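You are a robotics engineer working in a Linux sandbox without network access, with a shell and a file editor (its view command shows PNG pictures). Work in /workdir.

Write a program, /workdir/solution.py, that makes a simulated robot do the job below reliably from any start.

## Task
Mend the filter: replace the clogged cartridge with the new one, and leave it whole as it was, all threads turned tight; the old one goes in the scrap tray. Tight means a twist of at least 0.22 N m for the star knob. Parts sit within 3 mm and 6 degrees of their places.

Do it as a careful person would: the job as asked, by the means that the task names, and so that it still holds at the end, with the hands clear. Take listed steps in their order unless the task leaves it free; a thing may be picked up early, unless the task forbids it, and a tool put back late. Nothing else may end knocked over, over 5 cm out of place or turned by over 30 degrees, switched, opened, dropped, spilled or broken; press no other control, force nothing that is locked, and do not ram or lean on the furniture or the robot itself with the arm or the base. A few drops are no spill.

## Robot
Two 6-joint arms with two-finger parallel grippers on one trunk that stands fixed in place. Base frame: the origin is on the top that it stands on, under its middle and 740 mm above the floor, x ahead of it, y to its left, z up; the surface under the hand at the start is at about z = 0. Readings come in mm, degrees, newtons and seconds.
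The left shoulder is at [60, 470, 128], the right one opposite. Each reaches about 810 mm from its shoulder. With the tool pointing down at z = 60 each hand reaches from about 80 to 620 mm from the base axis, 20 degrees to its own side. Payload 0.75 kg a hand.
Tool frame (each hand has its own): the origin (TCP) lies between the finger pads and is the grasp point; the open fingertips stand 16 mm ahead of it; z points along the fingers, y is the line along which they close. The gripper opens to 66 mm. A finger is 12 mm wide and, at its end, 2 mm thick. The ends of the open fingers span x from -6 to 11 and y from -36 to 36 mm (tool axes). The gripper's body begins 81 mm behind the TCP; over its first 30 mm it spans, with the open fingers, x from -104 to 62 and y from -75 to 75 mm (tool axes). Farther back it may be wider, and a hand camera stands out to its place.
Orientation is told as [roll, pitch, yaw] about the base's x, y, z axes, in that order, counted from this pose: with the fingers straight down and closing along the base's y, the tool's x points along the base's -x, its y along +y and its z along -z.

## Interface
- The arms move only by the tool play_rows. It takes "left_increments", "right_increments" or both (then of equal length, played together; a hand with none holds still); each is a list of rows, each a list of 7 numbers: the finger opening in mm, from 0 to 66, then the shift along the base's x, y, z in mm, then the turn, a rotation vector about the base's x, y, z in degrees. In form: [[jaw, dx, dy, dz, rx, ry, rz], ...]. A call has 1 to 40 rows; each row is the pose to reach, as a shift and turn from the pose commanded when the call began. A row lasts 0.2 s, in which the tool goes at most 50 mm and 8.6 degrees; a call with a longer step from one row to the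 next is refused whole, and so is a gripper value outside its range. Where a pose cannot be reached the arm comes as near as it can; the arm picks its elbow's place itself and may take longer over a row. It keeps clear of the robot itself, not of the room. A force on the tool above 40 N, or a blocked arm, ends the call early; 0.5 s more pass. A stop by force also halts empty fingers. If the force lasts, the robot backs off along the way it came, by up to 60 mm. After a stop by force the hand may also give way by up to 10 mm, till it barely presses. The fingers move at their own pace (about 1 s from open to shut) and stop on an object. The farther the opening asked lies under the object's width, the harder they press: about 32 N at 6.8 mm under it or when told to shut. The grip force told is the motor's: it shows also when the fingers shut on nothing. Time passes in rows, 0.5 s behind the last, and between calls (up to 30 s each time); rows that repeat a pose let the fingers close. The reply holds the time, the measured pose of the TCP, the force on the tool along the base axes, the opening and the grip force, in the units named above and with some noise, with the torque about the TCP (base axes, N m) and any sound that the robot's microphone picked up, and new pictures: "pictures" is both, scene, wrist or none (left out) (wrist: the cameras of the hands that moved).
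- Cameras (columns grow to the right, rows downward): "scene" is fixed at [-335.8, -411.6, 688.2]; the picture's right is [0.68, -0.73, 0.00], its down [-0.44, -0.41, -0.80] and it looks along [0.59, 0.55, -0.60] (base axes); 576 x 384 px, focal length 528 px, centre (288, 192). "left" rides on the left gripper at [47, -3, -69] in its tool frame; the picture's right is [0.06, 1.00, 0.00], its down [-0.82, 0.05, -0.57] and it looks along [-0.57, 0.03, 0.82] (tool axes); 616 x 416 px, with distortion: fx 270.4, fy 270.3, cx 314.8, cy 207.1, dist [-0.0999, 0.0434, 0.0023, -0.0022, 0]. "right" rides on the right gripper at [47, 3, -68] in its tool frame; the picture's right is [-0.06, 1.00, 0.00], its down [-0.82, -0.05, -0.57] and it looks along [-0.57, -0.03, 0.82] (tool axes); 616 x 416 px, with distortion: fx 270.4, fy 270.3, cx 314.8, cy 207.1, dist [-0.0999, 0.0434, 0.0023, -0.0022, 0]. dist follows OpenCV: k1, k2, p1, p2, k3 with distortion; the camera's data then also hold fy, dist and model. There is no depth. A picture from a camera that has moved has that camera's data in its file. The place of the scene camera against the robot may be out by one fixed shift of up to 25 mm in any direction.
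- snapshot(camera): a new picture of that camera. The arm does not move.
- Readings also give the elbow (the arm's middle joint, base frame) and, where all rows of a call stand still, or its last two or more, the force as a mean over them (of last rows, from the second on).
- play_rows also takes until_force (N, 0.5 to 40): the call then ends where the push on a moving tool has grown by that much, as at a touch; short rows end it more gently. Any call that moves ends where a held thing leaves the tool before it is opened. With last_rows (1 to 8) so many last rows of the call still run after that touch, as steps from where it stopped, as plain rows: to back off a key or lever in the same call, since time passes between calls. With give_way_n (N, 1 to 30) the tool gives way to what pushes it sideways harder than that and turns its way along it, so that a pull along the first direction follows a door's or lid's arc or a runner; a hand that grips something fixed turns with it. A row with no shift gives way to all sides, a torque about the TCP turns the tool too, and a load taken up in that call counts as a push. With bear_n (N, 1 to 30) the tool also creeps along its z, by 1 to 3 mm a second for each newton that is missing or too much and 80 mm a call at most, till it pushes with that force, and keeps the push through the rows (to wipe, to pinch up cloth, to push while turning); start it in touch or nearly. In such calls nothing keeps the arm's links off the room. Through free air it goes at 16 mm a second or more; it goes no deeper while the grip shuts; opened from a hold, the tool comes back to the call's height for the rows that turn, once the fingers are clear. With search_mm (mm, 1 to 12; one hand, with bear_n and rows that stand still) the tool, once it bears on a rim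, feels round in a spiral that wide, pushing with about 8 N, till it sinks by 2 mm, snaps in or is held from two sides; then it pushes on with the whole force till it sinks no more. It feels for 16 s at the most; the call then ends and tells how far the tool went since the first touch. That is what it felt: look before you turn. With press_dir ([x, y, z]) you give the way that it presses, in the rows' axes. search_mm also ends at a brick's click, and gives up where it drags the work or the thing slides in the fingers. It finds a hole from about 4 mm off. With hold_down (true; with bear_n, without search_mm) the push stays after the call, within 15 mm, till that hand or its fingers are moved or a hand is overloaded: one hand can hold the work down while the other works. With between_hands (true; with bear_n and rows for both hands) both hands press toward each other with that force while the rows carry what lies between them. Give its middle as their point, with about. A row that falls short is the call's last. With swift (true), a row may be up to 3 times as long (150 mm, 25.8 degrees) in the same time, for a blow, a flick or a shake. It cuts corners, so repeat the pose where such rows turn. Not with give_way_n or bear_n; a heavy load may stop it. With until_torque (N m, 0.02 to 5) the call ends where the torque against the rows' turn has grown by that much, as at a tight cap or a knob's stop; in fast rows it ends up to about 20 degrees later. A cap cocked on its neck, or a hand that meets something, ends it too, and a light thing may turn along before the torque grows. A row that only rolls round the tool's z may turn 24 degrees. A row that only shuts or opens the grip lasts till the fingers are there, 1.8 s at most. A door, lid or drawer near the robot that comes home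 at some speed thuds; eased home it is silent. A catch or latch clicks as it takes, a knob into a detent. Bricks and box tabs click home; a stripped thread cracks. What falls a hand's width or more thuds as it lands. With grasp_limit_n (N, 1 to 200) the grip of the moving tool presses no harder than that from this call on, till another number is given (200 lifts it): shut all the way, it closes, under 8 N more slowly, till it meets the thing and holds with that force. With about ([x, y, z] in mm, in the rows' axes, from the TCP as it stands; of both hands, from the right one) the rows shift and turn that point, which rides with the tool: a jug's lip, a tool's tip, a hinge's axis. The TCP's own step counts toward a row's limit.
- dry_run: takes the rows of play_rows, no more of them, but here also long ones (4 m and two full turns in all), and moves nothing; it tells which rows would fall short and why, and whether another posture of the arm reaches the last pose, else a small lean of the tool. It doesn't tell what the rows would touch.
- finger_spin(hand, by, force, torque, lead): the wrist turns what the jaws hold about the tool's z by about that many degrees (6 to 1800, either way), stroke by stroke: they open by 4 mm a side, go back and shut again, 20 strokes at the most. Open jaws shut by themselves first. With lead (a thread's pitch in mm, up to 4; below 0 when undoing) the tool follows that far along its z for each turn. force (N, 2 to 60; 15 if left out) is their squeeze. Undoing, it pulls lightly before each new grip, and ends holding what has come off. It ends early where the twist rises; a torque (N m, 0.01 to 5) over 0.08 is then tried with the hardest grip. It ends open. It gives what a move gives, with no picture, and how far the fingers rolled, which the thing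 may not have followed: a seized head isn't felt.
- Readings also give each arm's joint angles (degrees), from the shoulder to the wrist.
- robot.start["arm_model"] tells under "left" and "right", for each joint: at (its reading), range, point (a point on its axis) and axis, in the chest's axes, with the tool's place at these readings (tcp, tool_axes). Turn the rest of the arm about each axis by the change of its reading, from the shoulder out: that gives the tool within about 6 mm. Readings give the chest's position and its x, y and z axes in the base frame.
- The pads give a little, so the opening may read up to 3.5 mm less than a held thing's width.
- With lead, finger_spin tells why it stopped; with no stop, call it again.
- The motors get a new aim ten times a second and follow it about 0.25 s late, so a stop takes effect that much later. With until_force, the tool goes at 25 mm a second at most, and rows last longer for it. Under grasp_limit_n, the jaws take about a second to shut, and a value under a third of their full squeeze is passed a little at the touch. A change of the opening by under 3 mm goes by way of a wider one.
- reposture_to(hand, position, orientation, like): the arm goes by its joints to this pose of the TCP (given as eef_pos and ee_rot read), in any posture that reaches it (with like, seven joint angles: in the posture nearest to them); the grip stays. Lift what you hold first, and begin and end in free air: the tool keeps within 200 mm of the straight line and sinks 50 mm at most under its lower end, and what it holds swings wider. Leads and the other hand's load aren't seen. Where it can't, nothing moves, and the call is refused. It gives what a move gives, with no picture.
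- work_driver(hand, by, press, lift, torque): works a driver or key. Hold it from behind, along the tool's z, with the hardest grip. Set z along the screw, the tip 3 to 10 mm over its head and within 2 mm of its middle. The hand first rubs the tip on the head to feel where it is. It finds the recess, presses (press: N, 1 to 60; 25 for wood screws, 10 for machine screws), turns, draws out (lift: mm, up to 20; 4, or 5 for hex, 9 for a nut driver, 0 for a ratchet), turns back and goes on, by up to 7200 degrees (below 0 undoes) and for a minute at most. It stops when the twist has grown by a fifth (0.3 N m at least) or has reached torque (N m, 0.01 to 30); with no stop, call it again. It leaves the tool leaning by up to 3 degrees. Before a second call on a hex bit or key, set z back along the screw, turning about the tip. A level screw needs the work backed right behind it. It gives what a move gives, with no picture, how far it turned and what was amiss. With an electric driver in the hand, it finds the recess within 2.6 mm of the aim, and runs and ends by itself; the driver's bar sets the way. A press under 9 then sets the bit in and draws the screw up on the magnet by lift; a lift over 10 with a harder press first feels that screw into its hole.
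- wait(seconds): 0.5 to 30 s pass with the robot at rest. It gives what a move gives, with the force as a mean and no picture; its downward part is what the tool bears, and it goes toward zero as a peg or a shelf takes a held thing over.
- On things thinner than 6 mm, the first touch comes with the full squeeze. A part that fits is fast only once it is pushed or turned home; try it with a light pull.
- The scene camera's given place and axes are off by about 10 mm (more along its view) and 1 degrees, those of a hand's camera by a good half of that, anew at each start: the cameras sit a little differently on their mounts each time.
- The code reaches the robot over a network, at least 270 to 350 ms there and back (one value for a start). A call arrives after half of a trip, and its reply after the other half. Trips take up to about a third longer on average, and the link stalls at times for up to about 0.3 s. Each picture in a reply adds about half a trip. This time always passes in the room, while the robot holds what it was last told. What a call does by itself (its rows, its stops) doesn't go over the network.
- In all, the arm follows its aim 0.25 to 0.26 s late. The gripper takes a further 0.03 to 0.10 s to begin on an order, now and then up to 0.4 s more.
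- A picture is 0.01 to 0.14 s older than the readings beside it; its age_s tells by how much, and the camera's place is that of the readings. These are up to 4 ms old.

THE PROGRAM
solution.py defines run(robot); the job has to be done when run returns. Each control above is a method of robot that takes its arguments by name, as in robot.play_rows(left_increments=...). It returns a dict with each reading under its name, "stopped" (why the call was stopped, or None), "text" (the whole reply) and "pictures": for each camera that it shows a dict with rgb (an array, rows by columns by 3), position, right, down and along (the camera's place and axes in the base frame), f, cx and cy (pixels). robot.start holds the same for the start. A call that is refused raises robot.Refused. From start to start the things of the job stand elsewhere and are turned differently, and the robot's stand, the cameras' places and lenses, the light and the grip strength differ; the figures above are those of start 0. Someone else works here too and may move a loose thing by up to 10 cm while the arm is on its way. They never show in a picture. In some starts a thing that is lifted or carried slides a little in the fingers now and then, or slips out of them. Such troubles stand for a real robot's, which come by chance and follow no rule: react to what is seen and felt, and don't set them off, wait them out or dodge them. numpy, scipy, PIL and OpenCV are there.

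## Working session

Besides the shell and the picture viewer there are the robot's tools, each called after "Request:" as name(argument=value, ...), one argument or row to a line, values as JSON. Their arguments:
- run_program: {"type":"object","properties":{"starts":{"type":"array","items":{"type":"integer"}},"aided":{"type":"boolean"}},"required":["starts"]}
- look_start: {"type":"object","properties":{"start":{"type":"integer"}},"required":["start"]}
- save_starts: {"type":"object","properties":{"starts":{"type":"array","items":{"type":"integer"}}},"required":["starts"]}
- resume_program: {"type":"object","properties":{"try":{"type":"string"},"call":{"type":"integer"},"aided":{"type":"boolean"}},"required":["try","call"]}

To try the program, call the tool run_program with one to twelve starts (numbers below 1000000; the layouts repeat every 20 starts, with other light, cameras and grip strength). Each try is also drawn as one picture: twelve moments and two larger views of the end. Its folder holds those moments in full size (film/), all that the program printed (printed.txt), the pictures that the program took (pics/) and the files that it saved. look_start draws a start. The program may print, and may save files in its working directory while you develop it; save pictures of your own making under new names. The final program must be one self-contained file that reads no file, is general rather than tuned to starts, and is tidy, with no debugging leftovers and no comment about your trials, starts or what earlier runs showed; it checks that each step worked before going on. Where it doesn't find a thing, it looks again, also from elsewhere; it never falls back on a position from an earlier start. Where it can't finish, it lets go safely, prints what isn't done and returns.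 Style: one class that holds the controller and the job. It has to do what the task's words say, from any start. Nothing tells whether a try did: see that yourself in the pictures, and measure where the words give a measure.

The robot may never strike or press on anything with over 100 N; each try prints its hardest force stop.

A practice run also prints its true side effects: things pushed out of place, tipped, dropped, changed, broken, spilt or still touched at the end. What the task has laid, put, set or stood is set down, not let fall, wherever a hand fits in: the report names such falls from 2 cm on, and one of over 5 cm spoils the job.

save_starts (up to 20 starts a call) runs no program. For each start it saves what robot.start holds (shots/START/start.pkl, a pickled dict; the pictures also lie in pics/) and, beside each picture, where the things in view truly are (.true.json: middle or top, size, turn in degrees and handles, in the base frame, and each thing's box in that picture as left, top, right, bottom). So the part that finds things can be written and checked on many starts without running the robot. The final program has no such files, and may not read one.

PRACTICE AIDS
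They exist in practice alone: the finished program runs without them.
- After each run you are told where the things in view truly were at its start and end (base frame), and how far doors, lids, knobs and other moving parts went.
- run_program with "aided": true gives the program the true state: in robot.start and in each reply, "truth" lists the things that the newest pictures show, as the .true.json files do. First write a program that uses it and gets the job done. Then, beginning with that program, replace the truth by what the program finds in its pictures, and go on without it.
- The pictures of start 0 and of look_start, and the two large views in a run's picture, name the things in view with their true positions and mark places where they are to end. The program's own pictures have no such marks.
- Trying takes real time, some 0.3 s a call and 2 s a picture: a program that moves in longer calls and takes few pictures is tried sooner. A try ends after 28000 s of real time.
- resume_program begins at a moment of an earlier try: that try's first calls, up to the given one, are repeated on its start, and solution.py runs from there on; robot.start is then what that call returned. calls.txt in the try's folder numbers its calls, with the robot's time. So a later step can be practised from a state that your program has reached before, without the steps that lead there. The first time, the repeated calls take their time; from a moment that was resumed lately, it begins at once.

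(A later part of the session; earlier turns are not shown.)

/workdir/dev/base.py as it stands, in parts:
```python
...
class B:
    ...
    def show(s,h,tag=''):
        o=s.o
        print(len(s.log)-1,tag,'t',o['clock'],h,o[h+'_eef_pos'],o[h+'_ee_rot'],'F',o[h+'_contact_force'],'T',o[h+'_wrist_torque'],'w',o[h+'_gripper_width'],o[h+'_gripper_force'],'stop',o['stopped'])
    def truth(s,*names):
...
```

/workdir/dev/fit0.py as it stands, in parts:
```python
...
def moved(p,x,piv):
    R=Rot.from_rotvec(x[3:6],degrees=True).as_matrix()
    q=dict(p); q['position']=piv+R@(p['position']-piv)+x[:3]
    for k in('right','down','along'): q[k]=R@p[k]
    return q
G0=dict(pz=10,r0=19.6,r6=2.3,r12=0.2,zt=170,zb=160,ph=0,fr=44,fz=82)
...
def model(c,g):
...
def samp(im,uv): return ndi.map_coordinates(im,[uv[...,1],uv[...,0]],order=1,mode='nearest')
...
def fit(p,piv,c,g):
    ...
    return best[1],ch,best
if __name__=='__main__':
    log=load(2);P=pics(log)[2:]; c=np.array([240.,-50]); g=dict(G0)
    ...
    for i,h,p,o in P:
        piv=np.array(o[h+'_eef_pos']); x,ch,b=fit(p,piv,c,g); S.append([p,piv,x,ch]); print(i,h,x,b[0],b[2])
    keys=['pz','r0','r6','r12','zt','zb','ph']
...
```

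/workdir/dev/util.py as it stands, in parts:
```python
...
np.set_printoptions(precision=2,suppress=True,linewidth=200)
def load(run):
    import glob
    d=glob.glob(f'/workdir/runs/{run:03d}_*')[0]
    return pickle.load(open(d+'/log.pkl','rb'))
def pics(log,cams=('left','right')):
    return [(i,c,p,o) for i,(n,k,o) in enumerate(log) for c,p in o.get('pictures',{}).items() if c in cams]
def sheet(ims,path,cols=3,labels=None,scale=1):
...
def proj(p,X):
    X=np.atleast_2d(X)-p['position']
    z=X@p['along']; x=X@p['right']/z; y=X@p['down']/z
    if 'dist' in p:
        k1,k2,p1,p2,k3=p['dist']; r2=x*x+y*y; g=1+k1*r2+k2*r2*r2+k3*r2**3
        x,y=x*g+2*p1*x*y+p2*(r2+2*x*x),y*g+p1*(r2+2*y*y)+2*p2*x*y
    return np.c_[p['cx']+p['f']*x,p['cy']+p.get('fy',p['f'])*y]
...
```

View /tmp/a.png

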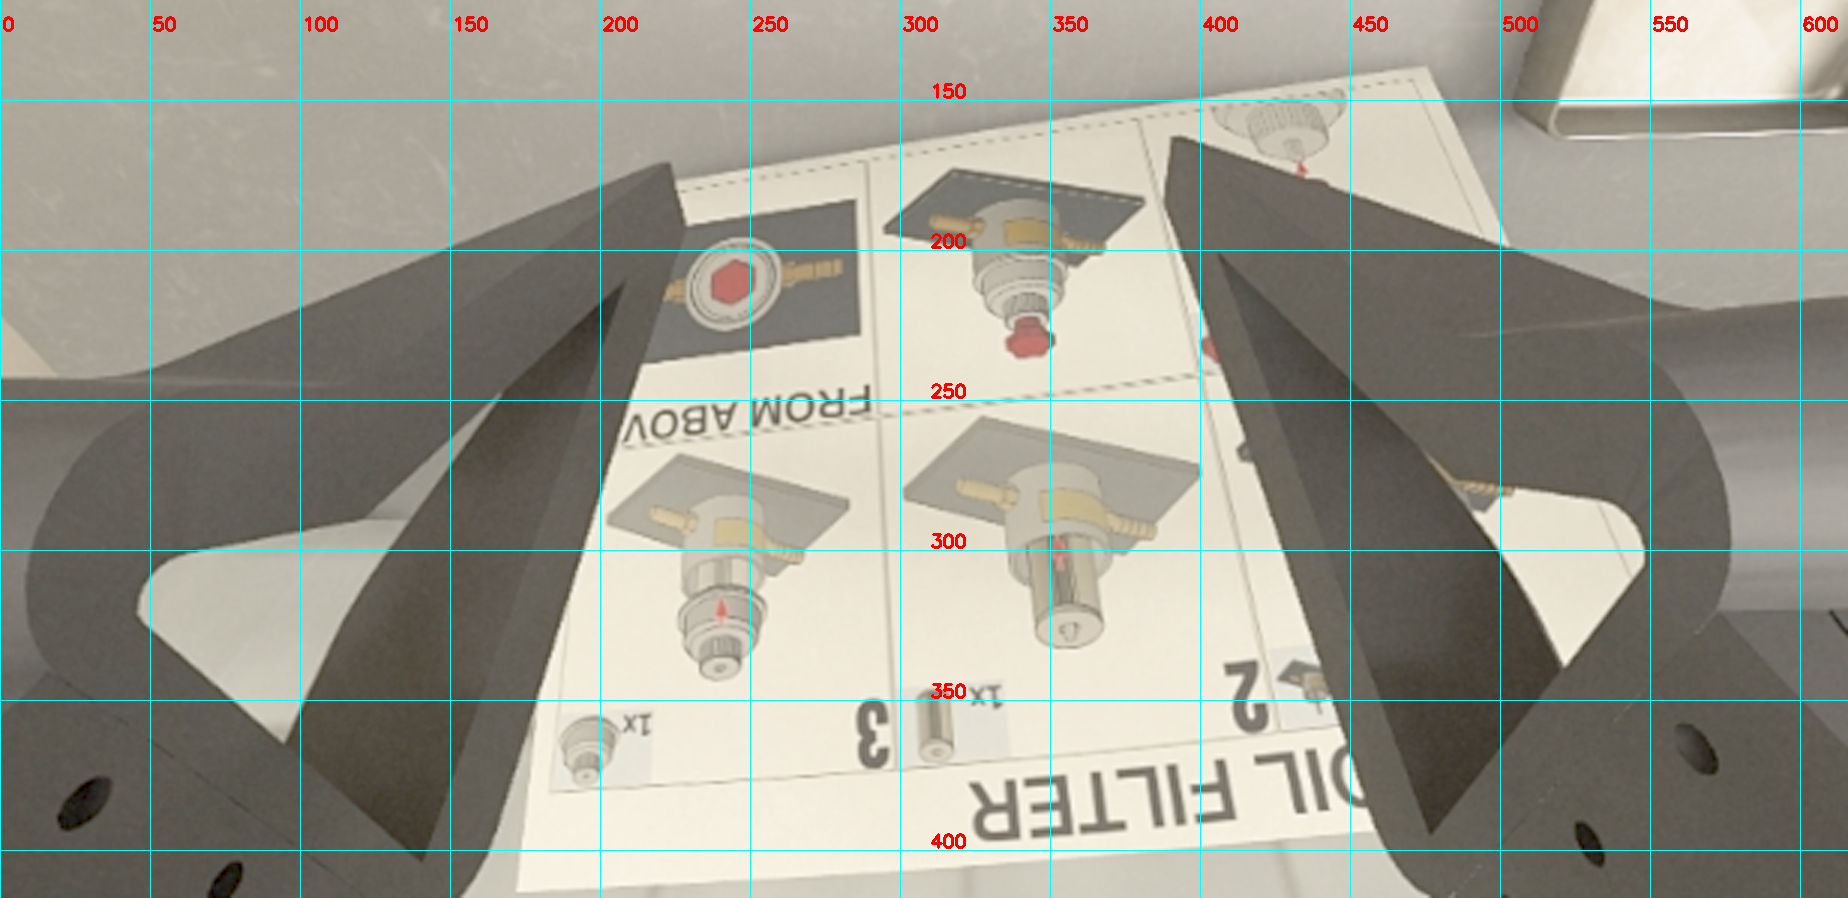

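Request:
run_program(
  starts=[0,3,6,9,14,11],
  aided=true,
)

```text
start 0: the program ran to its end; ended at 82 s after 28 calls; force stops 0; side effects: none; picture: runs/003_start0/film.png
truly, at the start (base frame, mm): new cartridge middle [225.0, -269.0, 45.0], turned -105.0 degrees; filter cover middle [240.0, -50.0, 110.0], turned -90.0 degrees; star knob middle [240.0, -50.0, 157.0], turned -90.0 degrees; filter scrap top [150.0, 224.0, 4.0], turned -55.0 degrees; oil filter bowl middle [240.0, -50.0, 78.0], turned -90.0 degrees; scrap tray middle [150.0, 224.0, 18.0], turned -55.0 degrees; oil filter leaflet middle [535.0, -46.0, 133.0], turned -102.0 degrees
truly, at the end (base frame, mm): new cartridge middle [225.0, -269.0, 45.0], turned -105.0 degrees; filter cover middle [240.0, -50.0, 110.0], turned -90.0 degrees; star knob middle [240.0, -50.0, 157.0], turned -90.0 degrees; filter scrap top [150.0, 224.0, 4.0], turned -55.0 degrees; scrap tray middle [150.0, 224.0, 18.0], turned -55.0 degrees; oil filter bowl middle [240.0, -50.0, 78.0], turned -90.0 degrees
   err [1.5 0.9 5.3] [-0.4 -0.2 -0.1] [3.4, -1.7, 2.5] None
   err [1.7 0.8 3.8] [ 0.4 -0.2 -0.1] [3.5, 1.4, 2.8] None
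   err [-3.66  3.65 -6.1 ] [0.9  0.93 0.35] [-1.4, 4.5, -2.6] None
   err [ 0.21 -3.55  3.9 ] [-0.72 -0.33 -0.54] [0.5, -1.0, 2.2] None
   err [ 0.92  0.14 -2.7 ] [ 0.79 -0.66 -0.19] [-1.0, 3.2, -1.9] None
   err [0.32 0.94 0.3 ] [1.69 1.05 0.42] [-3.0, 8.4, -5.0] None
   err [ 2.82 -1.66 -9.8 ] [ 1.43 -0.46 -0.3 ] [2.2, -3.0, 0.4] None
   err [-0.69 -0.5   3.7 ] [-0.03 -0.22  0.34] [2.4, -7.0, 1.4] None
   err [-2.53  1.95  3.6 ] [-0.31 -0.01 -0.14] [1.6, -4.5, 0.3] None
   err [ 0.56 -0.2   4.1 ] [-0.6  -0.11 -0.14] [1.7, -4.2, 1.0] None
   err [ 0.96  3.95 -0.5 ] [ 0.26 -0.85 -0.22] [-1.1, 4.0, -2.3] None
   err [-2.93 -1.32 -1.3 ] [0.3  1.06 0.81] [-2.8, 5.5, -2.0] None
   err [ 2.78 -2.1  -1.3 ] [ 0.57 -0.43 -0.5 ] [-1.7, 4.2, -3.9] None
   err [-1.77  0.9   0.2 ] [ 0.22  0.28 -0.16] [-1.5, 4.4, -2.5] None
   err [ 4.6 -3.4  5.1] [ 0.1 -1.1  0. ] [3.0, -2.4, 1.8] None
   err [-0.85 -3.98 -1.7 ] [-0.58  0.68 -0.3 ] [-2.5, -4.9, -2.9] None
   err [-1.38  0.07  0.5 ] [ 0.09 -0.04  0.2 ] [-2.7, -5.8, -2.2] None
   err [ 1.2  1.3 -3. ] [0.08 1.06 0.1 ] [-3.1, -6.1, -3.1] None
   err [ 0.9  0.6 -0.2] [-1.69 -0.21  0.4 ] [-2.3, -5.3, -3.3] None
   err [ 1.   3.3 -4.6] [-0.51  1.09 -0.41] [2.4, 7.2, 2.4] None
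   err [-0.71 -0.79  4.6 ] [ 0.17  0.14 -0.07] [2.1, 5.5, 1.9] None
   err [ 0.99 -2.23  2.8 ] [ 0.02 -0.21  0.11] [0.9, 4.0, 0.8] None
   err [-0.14  1.61  0.7 ] [ 0.7  -0.4  -0.04] [2.0, 3.6, 0.2] None
   err [-3.27 -2.77 -3.3 ] [-0.23  0.99 -0.02] [-3.1, -2.6, -2.5] None
   err [ 2.42 -0.94  0.6 ] [-1.22 -1.04  0.2 ] [-0.1, -3.0, -2.1] None
   err [-1.39  2.95 -1.5 ] [-0.33  1.   -0.35] [-1.0, -1.4, -3.6] None
   err [-0.36 -3.35  0.  ] [-0.09  0.04  0.1 ] [-1.3, -2.1, -1.4] None
   err [2.6 4.9 3.2] [-0.3 -0.5  0.2] [0.6, 1.0, -0.9] None

start 3: the program ran to its end; ended at 85 s after 28 calls; force stops 0; side effects: none; picture: runs/003_start3/film.png
truly, at the start (base frame, mm): new cartridge middle [213.0, -242.0, 45.0], turned -124.0 degrees; filter cover middle [190.0, 0.0, 110.0], turned -90.0 degrees; star knob middle [190.0, 0.0, 157.0], turned -90.0 degrees; filter scrap top [289.0, 230.0, 4.0], turned -88.0 degrees; oil filter bowl middle [190.0, 0.0, 78.0], turned -90.0 degrees; scrap tray middle [289.0, 230.0, 18.0], turned -88.0 degrees; oil filter leaflet middle [514.0, -86.0, 133.0], turned -92.0 degrees
truly, at the end (base frame, mm): new cartridge middle [213.0, -242.0, 45.0], turned -124.0 degrees; filter cover middle [190.0, 0.0, 110.0], turned -90.0 degrees; star knob middle [190.0, 0.0, 157.0], turned -90.0 degrees; filter scrap top [289.0, 230.0, 4.0], turned -88.0 degrees; scrap tray middle [289.0, 230.0, 18.0], turned -88.0 degrees
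   err [0.4 2.  6.3] [-0.7  0.  -0.1] [2.9, -1.5, 1.9] None
   err [ 2.5 -1.1  3.6] [ 0.4 -0.2  0. ] [2.5, 3.0, 3.1] None
   err [-0.71  1.56 -6.1 ] [0.62 0.49 0.42] [-2.5, 4.7, -2.2] None
   err [-0.3  -0.01 -2.1 ] [-0.04 -0.01 -0.16] [-1.3, 5.0, -2.3] None
   err [-0.4 -1.7  2.8] [ 0.74 -1.13 -0.55] [-1.8, 8.9, -3.8] None
   err [-0.3 -0.   0.2] [1.54 1.29 0.54] [-3.2, 9.1, -4.1] None
   err [ 3.  -2.3 -9.8] [ 1.68 -0.47 -0.17] [3.5, -9.9, 3.2] None
   err [-0.34  0.32  6.7 ] [-0.5  -0.44 -0.01] [1.7, -5.9, 0.8] None
   err [-0.71  1.93  2.6 ] [-0.34  0.09  0.05] [0.7, -4.4, 0.8] None
   err [-0.55 -0.84  1.6 ] [-0.7 -0.1  0.2] [2.0, -3.9, 0.0] None
   err [0.09 4.31 0.1 ] [ 0.59 -0.54 -0.29] [-0.1, 5.0, -1.5] None
   err [-2.22 -2.   -1.2 ] [0.35 1.36 0.44] [-1.7, 3.5, -2.2] None
   err [ 3.79 -1.79 -3.1 ] [ 1.48 -0.11 -0.55] [0.3, -0.2, -2.7] None
   err [-1.3   1.37  3.6 ] [-0.65 -0.28  0.07] [-0.9, 4.4, -1.9] None
   err [ 0.  -2.6  2.7] [ 0.1 -0.2  0. ] [-0.6, -0.1, -2.0] None
   err [-0.11 -0.66 -2.2 ] [-0.31  0.5  -0.52] [-0.7, -4.6, -5.2] None
   err [-0.3  -2.69 -0.5 ] [-0.1   0.23  0.09] [-1.7, -5.8, -2.9] None
   err [-0.4  2.3 -0.1] [-0.06  1.34  0.17] [-1.1, -5.0, -2.4] None
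   err [ 0.3 -0.2 -0.4] [-2.06 -0.44  0.36] [-2.1, -8.9, -4.4] None
   err [-0.9  2.8 -6.1] [-1.15  1.46 -0.05] [0.4, -1.2, -2.4] None
   err [-0.14 -0.52  5.2 ] [ 0.39 -0.11 -0.14] [1.4, 5.5, 1.4] None
   err [-0.01 -0.73  2.9 ] [ 0.46 -0.22  0.22] [0.2, 4.6, 1.2] None
   err [0.45 1.94 2.7 ] [ 0.72 -0.02 -0.35] [1.6, 3.8, 1.1] None
   err [-2.35 -5.19 -2.6 ] [-0.33  0.75  0.13] [-1.7, -2.5, -3.3] None
   err [ 2.49  0.14 -1.5 ] [-1.06 -1.06  0.46] [1.1, -4.5, -3.0] None
   err [-0.71  3.19 -3.1 ] [-0.97  0.99 -0.37] [-1.0, -1.4, -2.9] None
   err [ 0.5  -3.27  2.7 ] [ 0.26 -0.17  0.13] [-1.5, -3.1, -2.2] None
   err [0.3 3.3 5.5] [-0.3 -1.  -0.2] [0.5, 0.4, -1.4] None

start 6: the program ran to its end; ended at 81 s after 28 calls; force stops 0; side effects: none; picture: runs/003_start6/film.png
truly, at the start (base frame, mm): new cartridge middle [131.0, -239.0, 45.0], turned 119.0 degrees; filter cover middle [240.0, -50.0, 110.0], turned -90.0 degrees; star knob middle [240.0, -50.0, 157.0], turned -90.0 degrees; filter scrap top [263.0, 239.0, 4.0], turned -58.0 degrees; oil filter leaflet middle [453.0, -126.0, 133.0], turned -88.0 degrees; oil filter bowl middle [240.0, -50.0, 78.0], turned -90.0 degrees; scrap tray middle [263.0, 239.0, 18.0], turned -58.0 degrees
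truly, at the end (base frame, mm): new cartridge middle [99.0, -293.0, 45.0], turned 119.0 degrees; filter cover middle [240.0, -50.0, 110.0], turned -90.0 degrees; star knob middle [240.0, -50.0, 157.0], turned -90.0 degrees; filter scrap top [263.0, 239.0, 4.0], turned -58.0 degrees; scrap tray middle [263.0, 239.0, 18.0], turned -58.0 degrees; oil filter leaflet middle [453.0, -126.0, 133.0], turned -88.0 degrees
   err [ 0.1 -0.6  4.8] [-0.6  0.2  0. ] [2.8, -1.3, 1.8] None
   err [2.4 0.7 2.2] [ 0.3 -0.2  0.1] [3.1, 1.0, 1.7] None
   err [-0.66  3.75 -4.9 ] [0.33 0.42 0.32] [-2.0, 4.4, -1.8] None
   err [ 0.61 -1.35  3.1 ] [-0.65 -0.22 -0.29] [-0.5, 0.1, 0.7] None
   err [-1.98 -0.76 -2.6 ] [ 0.84 -0.37 -0.49] [-3.1, 7.3, -3.7] None
   err [0.82 0.44 0.1 ] [1.39 1.31 0.71] [-0.8, 2.7, -1.3] None
   err [ 2.12 -1.66 -7.9 ] [ 1.61 -0.08 -0.6 ] [3.7, -8.1, 3.1] None
   err [-0.69  0.5   1.9 ] [ 0.19 -0.25  0.16] [1.0, -6.0, 1.8] None
   err [-1.53  1.25  3.5 ] [-0.41 -0.05 -0.04] [0.9, -4.1, -0.1] None
   err [0.86 0.4  3.1 ] [-0.57 -0.2   0.41] [1.9, -4.1, 0.5] None
   err [0.96 2.95 1.2 ] [ 0.05 -0.92 -0.43] [-0.6, 5.1, -0.4] None
   err [-3.03 -2.52 -1.1 ] [0.46 1.34 0.31] [-2.6, 4.0, -2.1] None
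   err [ 3.58 -1.    0.2 ] [ 0.76 -0.67 -0.25] [-0.7, 2.5, -1.3] None
   err [-1.37  0.8  -1.4 ] [0.22 0.28 0.04] [-2.1, 5.4, -2.4] None
   err [ 2.2 -3.2  3.9] [ 0.3 -1.   0. ] [2.5, -1.4, 2.4] None
   err [-1.45 -4.58 -3.2 ] [-0.31  0.79 -0.2 ] [-2.2, -3.7, -2.3] None
   err [ 0.62  1.77 -0.2 ] [ 0.14 -0.17  0.1 ] [-3.0, -5.7, -4.3] None
   err [-0.9  1.8  0.5] [-0.22  0.96 -0.1 ] [-3.4, -7.3, -4.3] None
   err [ 0.8 -0.1  0.1] [-1.68 -0.31  0.4 ] [-2.7, -7.1, -3.0] None
   err [-0.2  2.5 -6. ] [-0.6   1.13 -0.31] [1.5, 3.3, 0.4] None
   err [ 1.39 -1.29  4.8 ] [0.22 0.01 0.02] [2.7, 4.2, 1.7] None
   err [-0.81 -1.73  2.6 ] [ 0.17 -0.37 -0.03] [2.1, 3.7, 2.0] None
   err [-1.14  2.31  1.3 ] [ 0.62 -0.07  0.28] [0.8, 1.2, 0.2] None
   err [-2.47 -3.27 -1.6 ] [ 0.09  0.4  -0.27] [-2.2, -2.6, -2.3] None
   err [ 3.42 -0.54 -0.2 ] [-1.08 -0.56  0.  ] [-0.1, -4.8, -2.3] None
   err [-1.39  4.15 -2.3 ] [-0.37  0.91 -0.23] [0.6, 0.0, -4.0] None
   err [-1.26 -2.85  1.2 ] [0.04 0.09 0.23] [-2.4, -3.6, -2.3] None
   err [4.2 2.8 3. ] [-0.4 -0.9  0.4] [1.9, 1.8, 1.4] None

start 9: the program ran to its end; ended at 86 s after 28 calls; force stops 0; side effects: none; picture: runs/003_start9/film.png
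truly, at the start (base frame, mm): new cartridge middle [164.0, -233.0, 45.0], turned 30.0 degrees; filter cover middle [140.0, -50.0, 110.0], turned -90.0 degrees; star knob middle [140.0, -50.0, 157.0], turned -90.0 degrees; filter scrap top [223.0, 219.0, 4.0], turned -55.0 degrees; oil filter leaflet middle [408.0, -130.0, 133.0], turned -88.0 degrees; oil filter bowl middle [140.0, -50.0, 78.0], turned -90.0 degrees; scrap tray middle [223.0, 219.0, 18.0], turned -55.0 degrees
truly, at the end (base frame, mm): new cartridge middle [164.0, -233.0, 45.0], turned 30.0 degrees; filter cover middle [140.0, -50.0, 110.0], turned -90.0 degrees; star knob middle [140.0, -50.0, 157.0], turned -90.0 degrees; filter scrap top [223.0, 219.0, 4.0], turned -55.0 degrees; scrap tray middle [223.0, 219.0, 18.0], turned -55.0 degrees; oil filter leaflet middle [408.0, -130.0, 133.0], turned -88.0 degrees
   err [1.1 1.1 8.6] [-0.6 -0.1 -0.1] [3.2, -1.7, 2.1] None
   err [2.7 1.1 4.1] [ 0.4 -0.2  0.1] [3.2, 2.3, 2.0] None
   err [-1.01  3.95 -6.2 ] [0.53 0.68 0.14] [-0.7, 5.8, -1.9] None
   err [-1.14 -0.15 -1.2 ] [ 0.05  0.01 -0.15] [-0.3, 4.3, -0.8] None
   err [-0.21 -2.2   0.7 ] [ 0.64 -1.11 -0.44] [-1.5, 5.4, -1.9] None
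   err [ 0.09 -0.2  -0.1 ] [1.45 0.91 0.46] [-0.7, 4.4, -0.5] None
   err [ 1.49 -2.   -9.9 ] [ 1.56 -0.27 -0.35] [1.3, -8.8, 2.1] None
   err [0.81 1.56 4.8 ] [-0.25 -0.34  0.31] [1.0, -5.4, 1.5] None
   err [-0.69  1.44  3.7 ] [-0.2  -0.03  0.25] [1.7, -5.7, 0.4] None
   err [-1.55 -1.24  3.9 ] [-0.41  0.03  0.11] [1.5, -4.0, 0.1] None
   err [ 0.34  3.02 -0.2 ] [-0.09 -0.77 -0.39] [0.9, 3.9, -2.1] None
   err [-2.46  0.28 -1.6 ] [0.43 1.12 0.45] [-2.4, 4.4, -2.0] None
   err [ 3.77 -2.41 -0.2 ] [ 0.4  -0.64 -0.47] [-1.0, 2.6, -1.9] None
   err [-1.98  1.2   0.5 ] [0.45 0.36 0.05] [-0.9, 5.5, -3.0] None
   err [ 4.  -4.7  1.7] [-0.  -1.2 -0.1] [0.6, -0.5, 0.1] None
   err [-0.16 -3.79 -2.6 ] [-0.49  0.6  -0.22] [-1.0, -4.0, -2.4] None
   err [-0.59 -2.43  0.1 ] [0.12 0.08 0.18] [-0.5, -5.7, -2.0] None
   err [-0.5  3.9 -1.3] [-0.15  1.05  0.09] [-0.9, -5.6, -2.7] None
   err [0.9 0.3 0. ] [-1.57 -0.65 -0.02] [-1.5, -6.0, -3.1] None
   err [-1.6  2.6 -4.4] [-0.95  0.9  -0.32] [0.0, 2.3, -1.0] None
   err [-1.69 -0.67  4.  ] [ 0.29 -0.05  0.58] [1.0, 5.4, 2.2] None
   err [ 1.37 -1.15  3.  ] [ 0.18 -0.13 -0.06] [0.6, 2.6, 2.1] None
   err [0.76 0.91 3.6 ] [ 0.87 -0.26 -0.16] [0.3, 3.6, 1.1] None
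   err [-2.05 -3.5  -4.  ] [-0.39  0.72 -0.35] [-1.6, -3.4, -2.7] None
   err [ 3.45 -0.22  0.3 ] [-0.93 -0.78  0.19] [-0.3, -3.2, -3.0] None
   err [-1.92  3.32 -5.  ] [-0.58  0.71 -0.32] [-0.6, 0.3, -2.9] None
   err [ 0.93 -3.76  2.5 ] [-0.13 -0.17  0.42] [-0.5, -3.6, -1.9] None
   err [-1.   4.2  1.9] [-0.2 -0.5  0.1] [-2.5, -1.2, -3.9] None

start 14: the program ran to its end; ended at 83 s after 28 calls; force stops 0; side effects: none; picture: runs/003_start14/film.png
truly, at the start (base frame, mm): new cartridge middle [263.0, 308.0, 45.0], turned 31.0 degrees; filter cover middle [160.0, 100.0, 110.0], turned 90.0 degrees; star knob middle [160.0, 100.0, 157.0], turned 90.0 degrees; filter scrap top [66.0, -181.0, 4.0], turned 76.0 degrees
truly, at the end (base frame, mm): new cartridge middle [263.0, 308.0, 45.0], turned 31.0 degrees; filter cover middle [160.0, 100.0, 110.0], turned 90.0 degrees; star knob middle [160.0, 100.0, 157.0], turned 90.0 degrees; scrap tray middle [66.0, -181.0, 18.0], turned 76.0 degrees; oil filter bowl middle [160.0, 100.0, 78.0], turned 90.0 degrees
   err [ 0.8 -0.8 -0.4] [ 0.2 -0.4  0. ] [3.5, -0.7, 2.2] None
   err [ 1.1  0.5 -0.2] [-0.2  0.2  0. ] [2.3, 0.6, 1.6] None
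   err [-1.02  3.22 -0.5 ] [0.82 0.43 0.38] [-1.4, 3.6, -2.5] None
   err [ 0.73  0.64 -1.4 ] [-0.03  0.1  -0.02] [-1.6, 4.2, -2.6] None
   err [ 0.4 -0.4  0.5] [ 0.44 -1.05 -0.52] [-0.6, 4.9, -2.5] None
   err [-2.3 -1.9 -0.8] [1.05 1.07 0.38] [-1.9, 3.3, -1.3] None
   err [ 3.1 -1.2 -1. ] [ 1.08 -0.54 -0.33] [0.5, -3.6, 2.0] None
   err [-1.81  1.26  1.5 ] [-0.32  0.02 -0.04] [1.0, -3.7, 1.8] None
   err [-0.76 -1.4   3.  ] [-0.36 -0.19 -0.08] [0.6, -2.4, 1.4] None
   err [1.2  0.62 1.7 ] [-0.65 -0.27  0.02] [0.3, -2.9, 1.2] None
   err [-2.07  3.75 -2.  ] [ 0.76 -0.28  0.03] [0.8, 0.9, -1.8] None
   err [-2.19 -3.68 -2.6 ] [0.4  1.14 0.28] [-1.4, 2.1, -3.1] None
   err [5.46 0.23 1.3 ] [ 0.83 -0.39 -0.03] [0.1, 0.6, -3.0] None
   err [-1.65  2.68 -0.9 ] [0.19 0.05 0.08] [-0.7, 3.5, -2.3] None
   err [-0.4 -1.8  0.8] [-0.2 -0.9 -0.4] [-2.5, 0.5, -4.0] None
   err [ 2.35 -1.05 -3.4 ] [-0.44  0.37 -0.05] [-0.6, -4.6, -3.4] None
   err [-1.32  2.25 -2.5 ] [-0.32 -0.1   0.02] [0.9, 3.5, 1.3] None
   err [ 0.43 -2.23  5.1 ] [-0.06  1.49 -0.14] [-1.8, -8.0, -3.5] None
   err [-1.07 -0.13 -1.6 ] [-1.72 -0.53  0.35] [-1.2, -8.1, -4.2] None
   err [-1.67  2.07 -7.5 ] [-1.16  0.92 -0.36] [0.4, 1.4, -1.5] None
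   err [ 0.78  0.3  -2.2 ] [-0.24  0.34  0.2 ] [1.1, 7.4, 1.3] None
   err [ 0.72 -2.46  4.9 ] [ 0.18 -0.12  0.21] [1.2, 5.0, -0.3] None
   err [ 0.52 -0.61  0.  ] [ 0.51  0.   -0.11] [1.1, 4.4, -0.3] None
   err [-3.67 -0.46  5.3 ] [ 0.65  0.69 -0.4 ] [-1.7, -3.9, -1.2] None
   err [ 4.02  2.12 -0.7 ] [-0.83 -1.    0.65] [0.1, -6.0, -2.3] None
   err [-2.8   0.89  0.8 ] [-0.39  0.67 -0.46] [-1.0, -4.6, -3.2] None
   err [-1.03 -2.8  -3.8 ] [-0.28  0.14  0.08] [-1.5, -6.9, -2.5] None
   err [5.8 6.3 3.6] [-0.4 -0.9  0.1] [2.6, 1.8, 1.2] None

start 11: the program ran to its end; ended at 86 s after 28 calls; force stops 0; side effects: none; picture: runs/003_start11/film.png
truly, at the start (base frame, mm): new cartridge middle [266.0, -264.0, 45.0], turned -136.0 degrees; filter cover middle [190.0, 0.0, 110.0], turned -90.0 degrees; star knob middle [190.0, 0.0, 157.0], turned -90.0 degrees; filter scrap top [275.0, 281.0, 4.0], turned -120.0 degrees; oil filter leaflet middle [472.0, -90.0, 133.0], turned -83.0 degrees; oil filter bowl middle [190.0, 0.0, 78.0], turned -90.0 degrees; scrap tray middle [275.0, 281.0, 18.0], turned -120.0 degrees
truly, at the end (base frame, mm): new cartridge middle [266.0, -264.0, 45.0], turned -136.0 degrees; filter cover middle [190.0, 0.0, 110.0], turned -90.0 degrees; star knob middle [190.0, 0.0, 157.0], turned -90.0 degrees; filter scrap top [275.0, 281.0, 4.0], turned -120.0 degrees; scrap tray middle [275.0, 281.0, 18.0], turned -120.0 degrees; oil filter leaflet middle [472.0, -90.0, 133.0], turned -83.0 degrees
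   err [ 0.5 -0.3  4.5] [-0.6 -0.1  0.1] [2.7, -1.9, 1.5] None
   err [ 4.6 -1.   6. ] [ 0.5 -0.1 -0.1] [4.5, 1.1, 0.7] None
   err [-2.21  2.06 -4.1 ] [0.53 0.46 0.02] [-1.8, 5.7, -2.3] None
   err [-0.1  -0.41 -0.5 ] [0.51 0.24 0.03] [-1.2, 6.2, -2.0] None
   err [ 0.7 -0.1  0.5] [ 0.69 -1.32 -0.45] [-2.5, 9.1, -3.8] None
   err [ 0.7 -0.5 -0.7] [1.33 1.08 0.64] [0.0, 0.0, 1.1] None
   err [ 1.8 -2.2 -8. ] [ 1.6  -0.18 -0.47] [2.8, -8.6, 3.4] None
   err [-0.84  1.42  6.7 ] [-0.25 -0.58  0.03] [2.9, -5.7, 1.9] None
   err [-1.71  2.83  1.6 ] [-0.43  0.07 -0.05] [0.6, -3.9, 1.5] None
   err [ 1.15 -3.04  4.9 ] [-0.99 -0.18 -0.1 ] [1.0, -4.5, 0.6] None
   err [ 1.19  4.71 -3.2 ] [ 0.55 -0.18 -0.02] [-0.2, 3.9, -2.1] None
   err [-2.42 -1.3  -0.1 ] [0.27 1.07 0.44] [-1.5, 4.6, -2.9] None
   err [ 0.39 -3.39 -6.9 ] [ 1.22 -0.28 -0.37] [0.6, -2.2, -2.5] None
   err [1.2  4.47 4.5 ] [-0.1  -0.03 -0.16] [-2.0, 4.5, -3.2] None
   err [-0.6 -5.   3.5] [ 0.3 -1.1  0.1] [2.5, -1.4, 0.8] None
   err [-5.11 -1.46 -4.8 ] [-0.36  0.31 -0.23] [-0.9, -5.4, -2.8] None
   err [-3.9  -2.69 -1.8 ] [-0.22  0.16  0.17] [-1.6, -6.8, -2.2] None
   err [6.  2.8 1.3] [ 0.01  1.41 -0.23] [-3.1, -9.1, -4.2] None
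   err [-0.3  0.9  0. ] [-1.77 -0.36  0.46] [-2.4, -9.3, -4.0] None
   err [ 0.8  2.7 -8.2] [-1.13  1.15 -0.35] [2.7, 7.4, 2.1] None
   err [ 0.46 -2.42  6.2 ] [ 0.19 -0.05  0.16] [1.9, 5.7, 2.3] None
   err [-1.91 -1.03  2.4 ] [ 0.19 -0.05 -0.04] [0.3, 3.9, 0.7] None
   err [-1.85 -0.16  6.  ] [ 0.99 -0.18  0.1 ] [2.4, 4.2, -0.1] None
   err [-0.65 -3.89 -4.2 ] [-0.08  0.49 -0.2 ] [-3.0, -3.5, -2.4] None
   err [ 2.59 -0.66  0.6 ] [-0.78 -0.77  0.36] [0.7, -5.4, -2.0] None
   err [ 1.29  4.69 -3.4 ] [-0.64  0.69 -0.23] [-0.4, -3.1, -3.7] None
   err [-0.9  -3.17  0.1 ] [-0.44 -0.08  0.09] [-2.1, -5.2, -2.7] None
   err [-0.9  3.9  3.4] [-0.2 -1.  -0. ] [0.4, -0.1, -2.1] None
```

```bash
cd /workdir/dev; sed -i "s|def load(run):|def load(run,st='*'):|; s|{run:03d}_\*|{run:03d}_start{st}|" util.py
cat > fing.py <<'EOF'
from util import *
from base import rpy2R
from fit0 import samp
from scipy.spatial.transform import Rotation as Rot
from scipy.optimize import least_squares
from scipy.sparse import lil_matrix
def nominal(h):
    s=1 if h=='left' else -1
    al=np.array([-.5743,.0344*s,.8179]);al/=np.linalg.norm(al); r=np.array([.0598*s,.9982,0]); r-=al*(r@al); r/=np.linalg.norm(r)
    return np.array([47.1,-2.8*s,-69.5 if s>0 else -68.1]),np.c_[r,np.cross(al,r),al]
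def cam(p,h,x):
    t,R=nominal(h); t=t+R@x[:3]; R=R@Rot.from_rotvec(x[3:6],degrees=True).as_matrix()
    q=dict(p); q.update(position=t,right=R[:,0],down=R[:,1],along=R[:,2]); return q
def ray(p,uv):
    K=np.array([[p['f'],0,p['cx']],[0,p['fy'],p['cy']],[0,0,1]])
    xy=cv2.undistortPoints(np.array(uv,float).reshape(-1,1,2),K,p['dist'])[:,0]
    return xy[:,:1]*p['right']+xy[:,1:]*p['down']+p['along']
NS=[16,5,18,6,6]
def pts(V,w):
    X=np.vstack([V[2*i]+(V[2*i+1]-V[2*i])*((np.arange(n)+.5)/n*.9+.05)[:,None] for i,n in enumerate(NS)])
    T=np.vstack([np.tile(V[2*i+1]-V[2*i],(n,1)) for i,n in enumerate(NS)]); T/=np.linalg.norm(T,axis=1)[:,None]
    X=X-[0,w/2,0]
    return np.vstack([X,X*[1,-1,1]]),np.vstack([T,-T*[1,-1,1]])
def match(q,V,w,g,R):
    X,T=pts(V,w); uv=proj(q,X); t=proj(q,X+.05*T)-uv; n=np.c_[t[:,1],-t[:,0]]; n/=np.linalg.norm(n,axis=1)[:,None]
    s=np.arange(-R-1,R+1.01,.5); pr=samp(g,uv[:,None]+n[:,None]*s[None,:,None])
    ins=samp(g,uv[:,None]+n[:,None]*(s[None,1:-1,None]-3))
    d=(pr[:,2:]-pr[:,:-2]); s=s[1:-1]
    j=np.clip((d*(ins<60)).argmax(1),1,len(s)-2); i=np.arange(len(j)); a,b,e=d[i,j-1],d[i,j],d[i,j+1]
    ok=(b>=a)&(b>=e)&(b>8)&(uv[:,0]>3)&(uv[:,0]<612)&(uv[:,1]<412)
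    off=s[j]+.5*np.clip(.5*(a-e)/np.minimum(a-2*b+e,-1e-6),-1,1)
    return ok,uv+n*off[:,None],n
SIG=np.array([3,3,5,.6,.6,.6])
if __name__=='__main__':
    D=[];keys=[]
    for s in range(20):
        d=pickle.load(open(f'../shots/{s}/start.pkl','rb'))
        for h in('left','right'): keys.append((s,h)); D.append((len(keys)-1,h,d['pictures'][h],66.))
    for s in(0,3,6,9,14,11):
        for i,h,p,o in pics(load(3,s))[2:]:
            w=o[h+'_gripper_width']
            if w<65 or i in(3,16): D.append((keys.index((s,h)),h,p,w))
    G=[cv2.GaussianBlur(p['rgb'].astype(np.float32).mean(2),(0,0),.7) for k,h,p,w in D]
    k0=keys.index((15,'right')); xs=np.zeros((len(keys),6)); xs[k0]=[2.5,-4,-9,0,0,0]
    q=cam(D[k0][2],'right',xs[k0])
    r=ray(q,[(55,239.5),(219,170.5),(223.5,171),(228.5,192),(228.5,192),(165,392),(95,364),(48,324),(62,301),(122,289.5)])
    ys=np.array([-62,-35,-33,-33,-33,-33,-42,-58,-58,-47.])
    V=q['position']+r*((ys-q['position'][1])/r[:,1])[:,None]+[0,33,0]
    V[6:10]=V[[7,6,9,8]]
    print(V); V0=V.copy()
    for it in range(7):
        use=[i for i,d in enumerate(D) if it>=2 or d[3]>45]
        if it in(0,1,3):
          for i in range(len(keys)):
            k,h,p,w=D[i]; best=None
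            for x in [xs[k],np.array([0,0,-8,0,0,0.]),np.zeros(6),np.array([0,0,6,0,0,0.])]:
              for R in(25,15,8,4):
                ok,tg,n=match(cam(p,h,x),V,w,G[i],R); X=pts(V,w)[0][ok]
                rr=least_squares(lambda x:np.r_[((proj(cam(p,h,x),X)-tg[ok])*n[ok]).sum(1),x/SIG*2],x,loss='soft_l1',f_scale=R/6,max_nfev=8);x=rr.x
              sc=(np.abs(rr.fun[:-6])<1).sum()
              if best is None or sc>best[0]: best=(sc,x)
            xs[k]=best[1]
        R=[8,6,12,6,3,2,2][it]
        M=[match(cam(D[i][2],D[i][1],xs[D[i][0]]),V,D[i][3],G[i],R) for i in use]
        def f(v):
            V=v[:30].reshape(-1,3); xs=v[30:].reshape(-1,6)
            r=np.concatenate([((proj(cam(D[i][2],D[i][1],xs[D[i][0]]),pts(V,D[i][3])[0][ok])-tg[ok])*n[ok]).sum(1) for i,(ok,tg,n) in zip(use,M)])
            c=R/6; r=np.sign(r)*c*np.sqrt(np.log1p((r/c)**2))
            return np.r_[r,(xs/SIG*.3).ravel(),(V-V0).ravel()*.03]
        n0=sum(m[0].sum() for m in M); N=30+xs.size; S=lil_matrix((n0+N,N)); a=0
        for i,m in zip(use,M):
            b=a+m[0].sum(); S[a:b,:30]=1; S[a:b,30+6*D[i][0]:36+6*D[i][0]]=1; a=b
        for j in range(xs.size): S[a+j,30+j]=1
        for j in range(30): S[a+xs.size+j,j]=1
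        from scipy.optimize._numdiff import approx_derivative
        rr=least_squares(f,np.r_[V.ravel(),xs.ravel()],jac=lambda v:approx_derivative(f,v,method='2-point',sparsity=S).toarray(),max_nfev=12)
        V=rr.x[:30].reshape(-1,3); xs=rr.x[30:].reshape(-1,6); print(it,n0/len(use),np.median(np.abs(rr.fun[:n0])))
    print(V); print(xs[::2].mean(0),xs[1::2].mean(0),xs.std(0))
    for k,x in zip(keys,xs):
        if k[0] in (0,3,6,9,14,11): print(k,x)
    pickle.dump((V,dict(zip(keys,xs))),open('fing.pkl','wb'))
    ims=[]
    for j in list(range(0,40,5))+[41,42,43,50]:
        im=(255*(D[j][2]['rgb']/255.)**.6).astype(np.uint8)
        for u in proj(cam(D[j][2],D[j][1],xs[D[j][0]]),pts(V,D[j][3])[0]): cv2.circle(im,tuple(np.round(u).astype(int)),1,(0,255,0),-1)
        ims.append(im[130:])
    sheet(ims,'/tmp/a.png')
EOF
time python3 fing.py
```

```text
[[ 15.66 -29.   -24.93]
 [  8.77  -2.    21.76]
 [  8.71   0.    21.16]
 [ -0.56   0.    20.36]
 [ -0.56   0.    20.36]
 [-11.93   0.   -48.87]
 [  3.81 -25.   -40.53]
 [  2.17  -9.   -48.77]
 [  2.78 -14.   -30.74]
 [  5.23 -25.   -35.58]]
0 82.78125 0.13795996477770306
1 77.734375 0.13503473749959358
2 78.44318181818181 0.16722017750316656
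3 79.72727272727273 0.16079635622522453
4 71.0 0.13817375475900323
5 65.67045454545455 0.12210222531734562
6 66.19318181818181 0.12292486628361916
[[ 15.65 -20.74 -23.9 ]
 [  1.66  10.17  45.76]
 [  5.1   -0.33  20.1 ]
 [ -1.09  -0.27  20.26]
 [ -3.98  -0.29  15.36]
 [-28.81  -7.25 -53.24]
 [ 16.59 -23.18 -44.4 ]
 [  0.52 -27.42 -42.27]
 [ -2.76  -5.89 -28.38]
 [ 14.53  -7.46 -46.44]]
[ 0.53 -0.37  0.89 -0.04  0.13 -0.05] [ 0.54  0.33 -1.1   0.02 -0.18 -0.05] [3.16 2.69 6.09 0.37 0.4  0.29]
(0, 'left') [ 2.42  2.85 -0.53 -0.21  0.09 -0.33]
(0, 'right') [ 0.67  3.39 -3.56 -0.51 -0.14 -0.21]
(3, 'left') [-6.38  0.42  7.03 -0.08 -0.12  0.33]
(3, 'right') [-2.81 -0.56  1.98 -0.46 -0.31  0.02]
(6, 'left') [-3.76  5.59 -6.32  0.09  0.31 -0.7 ]
(6, 'right') [-2.62 -0.78 -0.23  0.39 -0.38 -0.26]
(9, 'left') [-2.11  0.86 -5.94  1.1  -0.59  0.28]
(9, 'right') [-2.26  4.31  6.44 -0.21 -0.05 -0.33]
(11, 'left') [ 0.09 -0.57  4.74 -0.16  0.35 -0.03]
(11, 'right') [ 1.17 -2.55  2.13 -0.14 -0.05  0.04]
(14, 'left') [-1.71 -2.74  3.87 -0.31 -0.18  0.  ]
(14, 'right') [ 0.27  0.63 -2.86 -0.12 -0.38  0.28]
real	1m7.306s
user	1m24.835s
sys	0m0.523s
```

View /tmp/a.png

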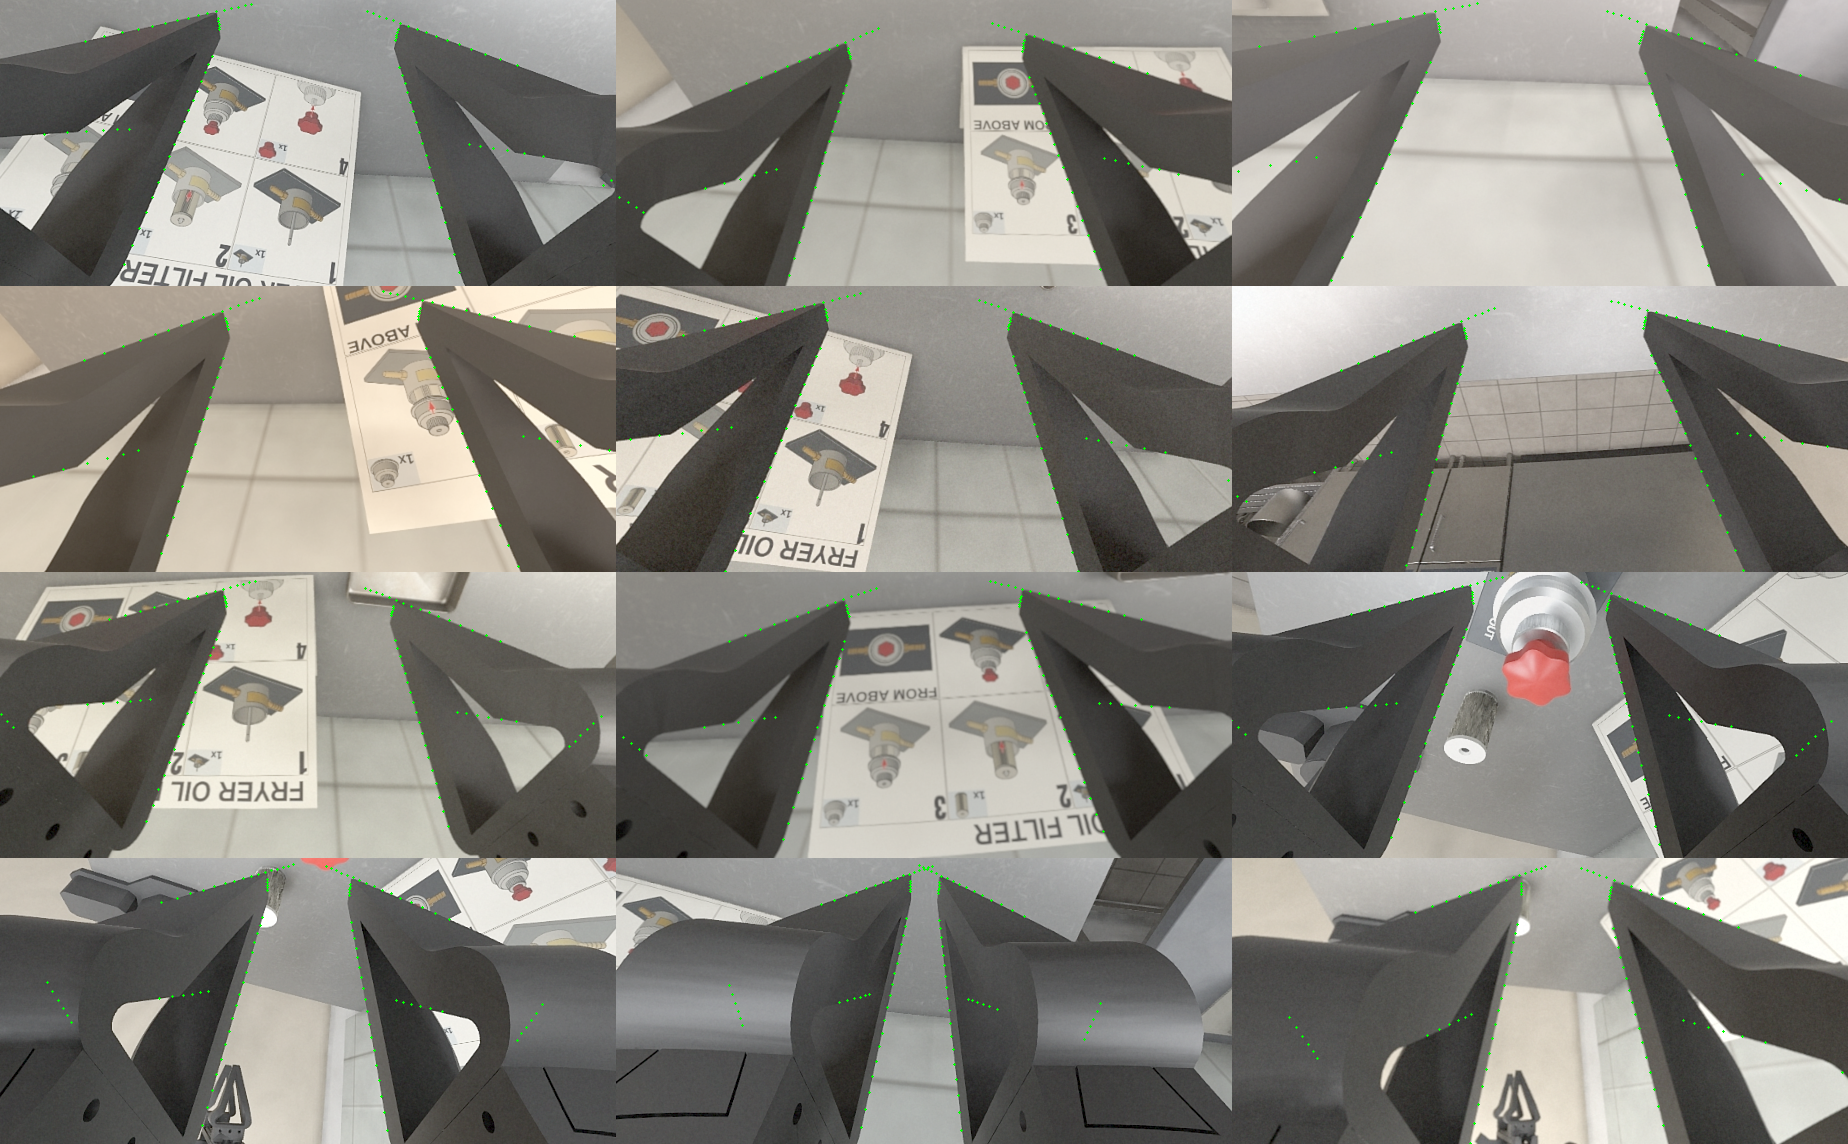

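```bash
cd /workdir/dev; cat > fit1.py <<'EOF'
import fit0
from fit0 import *
from scipy.sparse import lil_matrix
from scipy.optimize._numdiff import approx_derivative
def chans(p):
    f=p['rgb'].astype(np.float32)
    gray=cv2.GaussianBlur(f.mean(2),(0,0),0.7)
    red=cv2.GaussianBlur(f[...,0]-f[...,1:].max(2),(0,0),0.7)
    dark=ndi.binary_dilation(ndi.binary_opening(gray<42,iterations=5),iterations=4)
    return gray,-red,dark
fit0.chans=chans
g=dict(G0,pz=8,r0=19.88,r6=1.85,r12=0,zt=167,zb=157)
S=[]
for st in(0,3,6,9,14,11):
    log=load(3,st); c=np.array([t for t in log[0][2]['truth'] if t['name']=='star knob'][0]['centre'][:2])
    for i,h,p,o in pics(log)[2:]:
        if o[h+'_gripper_width']<20: continue
        piv=np.array(o[h+'_eef_pos']); x,ch,b=fit(p,piv,c,g)
        S.append(dict(st=st,i=i,h=h,p=p,o=o,piv=piv,x=x,ch=ch,c=c))
cams=sorted({(s['st'],s['h']) for s in S}); fs=np.zeros(len(cams))
keys=['pz','r0','r6','r12','zt','zb']
def Q(s,x,f):
    q=moved(s['p'],x,s['piv']); q['f']=q['f']*(1+f/100); q['fy']=q['fy']*(1+f/100); return q
for it in range(4):
    M=[match(Q(s,s['x'],fs[cams.index((s['st'],s['h']))]),s['c'],g,s['ch'],2) for s in S]
    nk=len(keys)+len(cams)
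    def f(v):
        gg={**g,**dict(zip(keys,v))}; X=model(np.zeros(2),gg)[0]; xs=v[nk:].reshape(-1,6); fs=v[len(keys):nk]
        r=np.concatenate([((proj(Q(s,x,fs[cams.index((s['st'],s['h']))]),X[ok]+[*s['c'],0])-tg[ok])*n[ok]).sum(1) for s,x,(ok,tg,n) in zip(S,xs,M)])
        return np.r_[np.sign(r)*.4*np.sqrt(np.log1p((r/.4)**2)),fs*(100 if it<2 else .01)]
    n0=sum(m[0].sum() for m in M); Sp=lil_matrix((n0+len(cams),nk+6*len(S))); Sp[:,:nk]=1; a=0
    for j,m in enumerate(M): Sp[a:a+m[0].sum(),nk+6*j:nk+6*j+6]=1; a+=m[0].sum()
    r=least_squares(f,np.r_[[g[k] for k in keys],fs,np.concatenate([s['x'] for s in S])],jac=lambda v:approx_derivative(f,v,method='2-point',abs_step=1e-5,sparsity=Sp).toarray(),max_nfev=8)
    g.update(zip(keys,r.x)); fs=r.x[len(keys):nk]
    for s,x,m in zip(S,r.x[nk:].reshape(-1,6),M): s['x']=x; s['x%d'%it]=x; K=model(np.zeros(2),g)[2]; s['n']=((m[0]&(K<2)).sum(),(m[0]&(K>1)).sum())
    print({k:round(float(v),2) for k,v in g.items()},np.median(np.abs(r.fun)),r.cost,fs)
for s in S: del s['ch']
pickle.dump((S,g,cams,fs),open('fit1.pkl','wb'))
EOF
time python3 fit1.py
```

```text
{'pz': 7.01, 'r0': 19.73, 'r6': 1.81, 'r12': 0.03, 'zt': 165.23, 'zb': 154.72, 'ph': 0.0, 'fr': 44.0, 'fz': 82.0} 0.14876479712018253 568.4471112751555 [ 0.  0. -0.  0.  0.  0.  0. -0.  0.  0.  0. -0.]
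{'pz': 6.98, 'r0': 19.72, 'r6': 1.81, 'r12': 0.03, 'zt': 165.19, 'zb': 154.6, 'ph': 0.0, 'fr': 44.0, 'fz': 82.0} 0.1474726689240581 579.2395298784029 [ 0.  0. -0.  0.  0.  0.  0. -0.  0.  0.  0.  0.]
{'pz': 7.03, 'r0': 19.75, 'r6': 1.82, 'r12': 0.03, 'zt': 165.32, 'zb': 154.72, 'ph': 0.0, 'fr': 44.0, 'fz': 82.0} 0.14652613915207285 574.7559778073949 [0.63 0.28 0.21 0.34 0.38 0.36 0.36 0.07 0.27 0.36 0.45 0.3 ]
{'pz': 7.03, 'r0': 19.75, 'r6': 1.82, 'r12': 0.03, 'zt': 165.34, 'zb': 154.71, 'ph': 0.0, 'fr': 44.0, 'fz': 82.0} 0.14601891225292746 573.1653966352742 [0.66 0.31 0.23 0.38 0.42 0.39 0.38 0.09 0.29 0.37 0.49 0.38]
real	1m45.950s
user	2m17.062s
sys	0m3.948s
```

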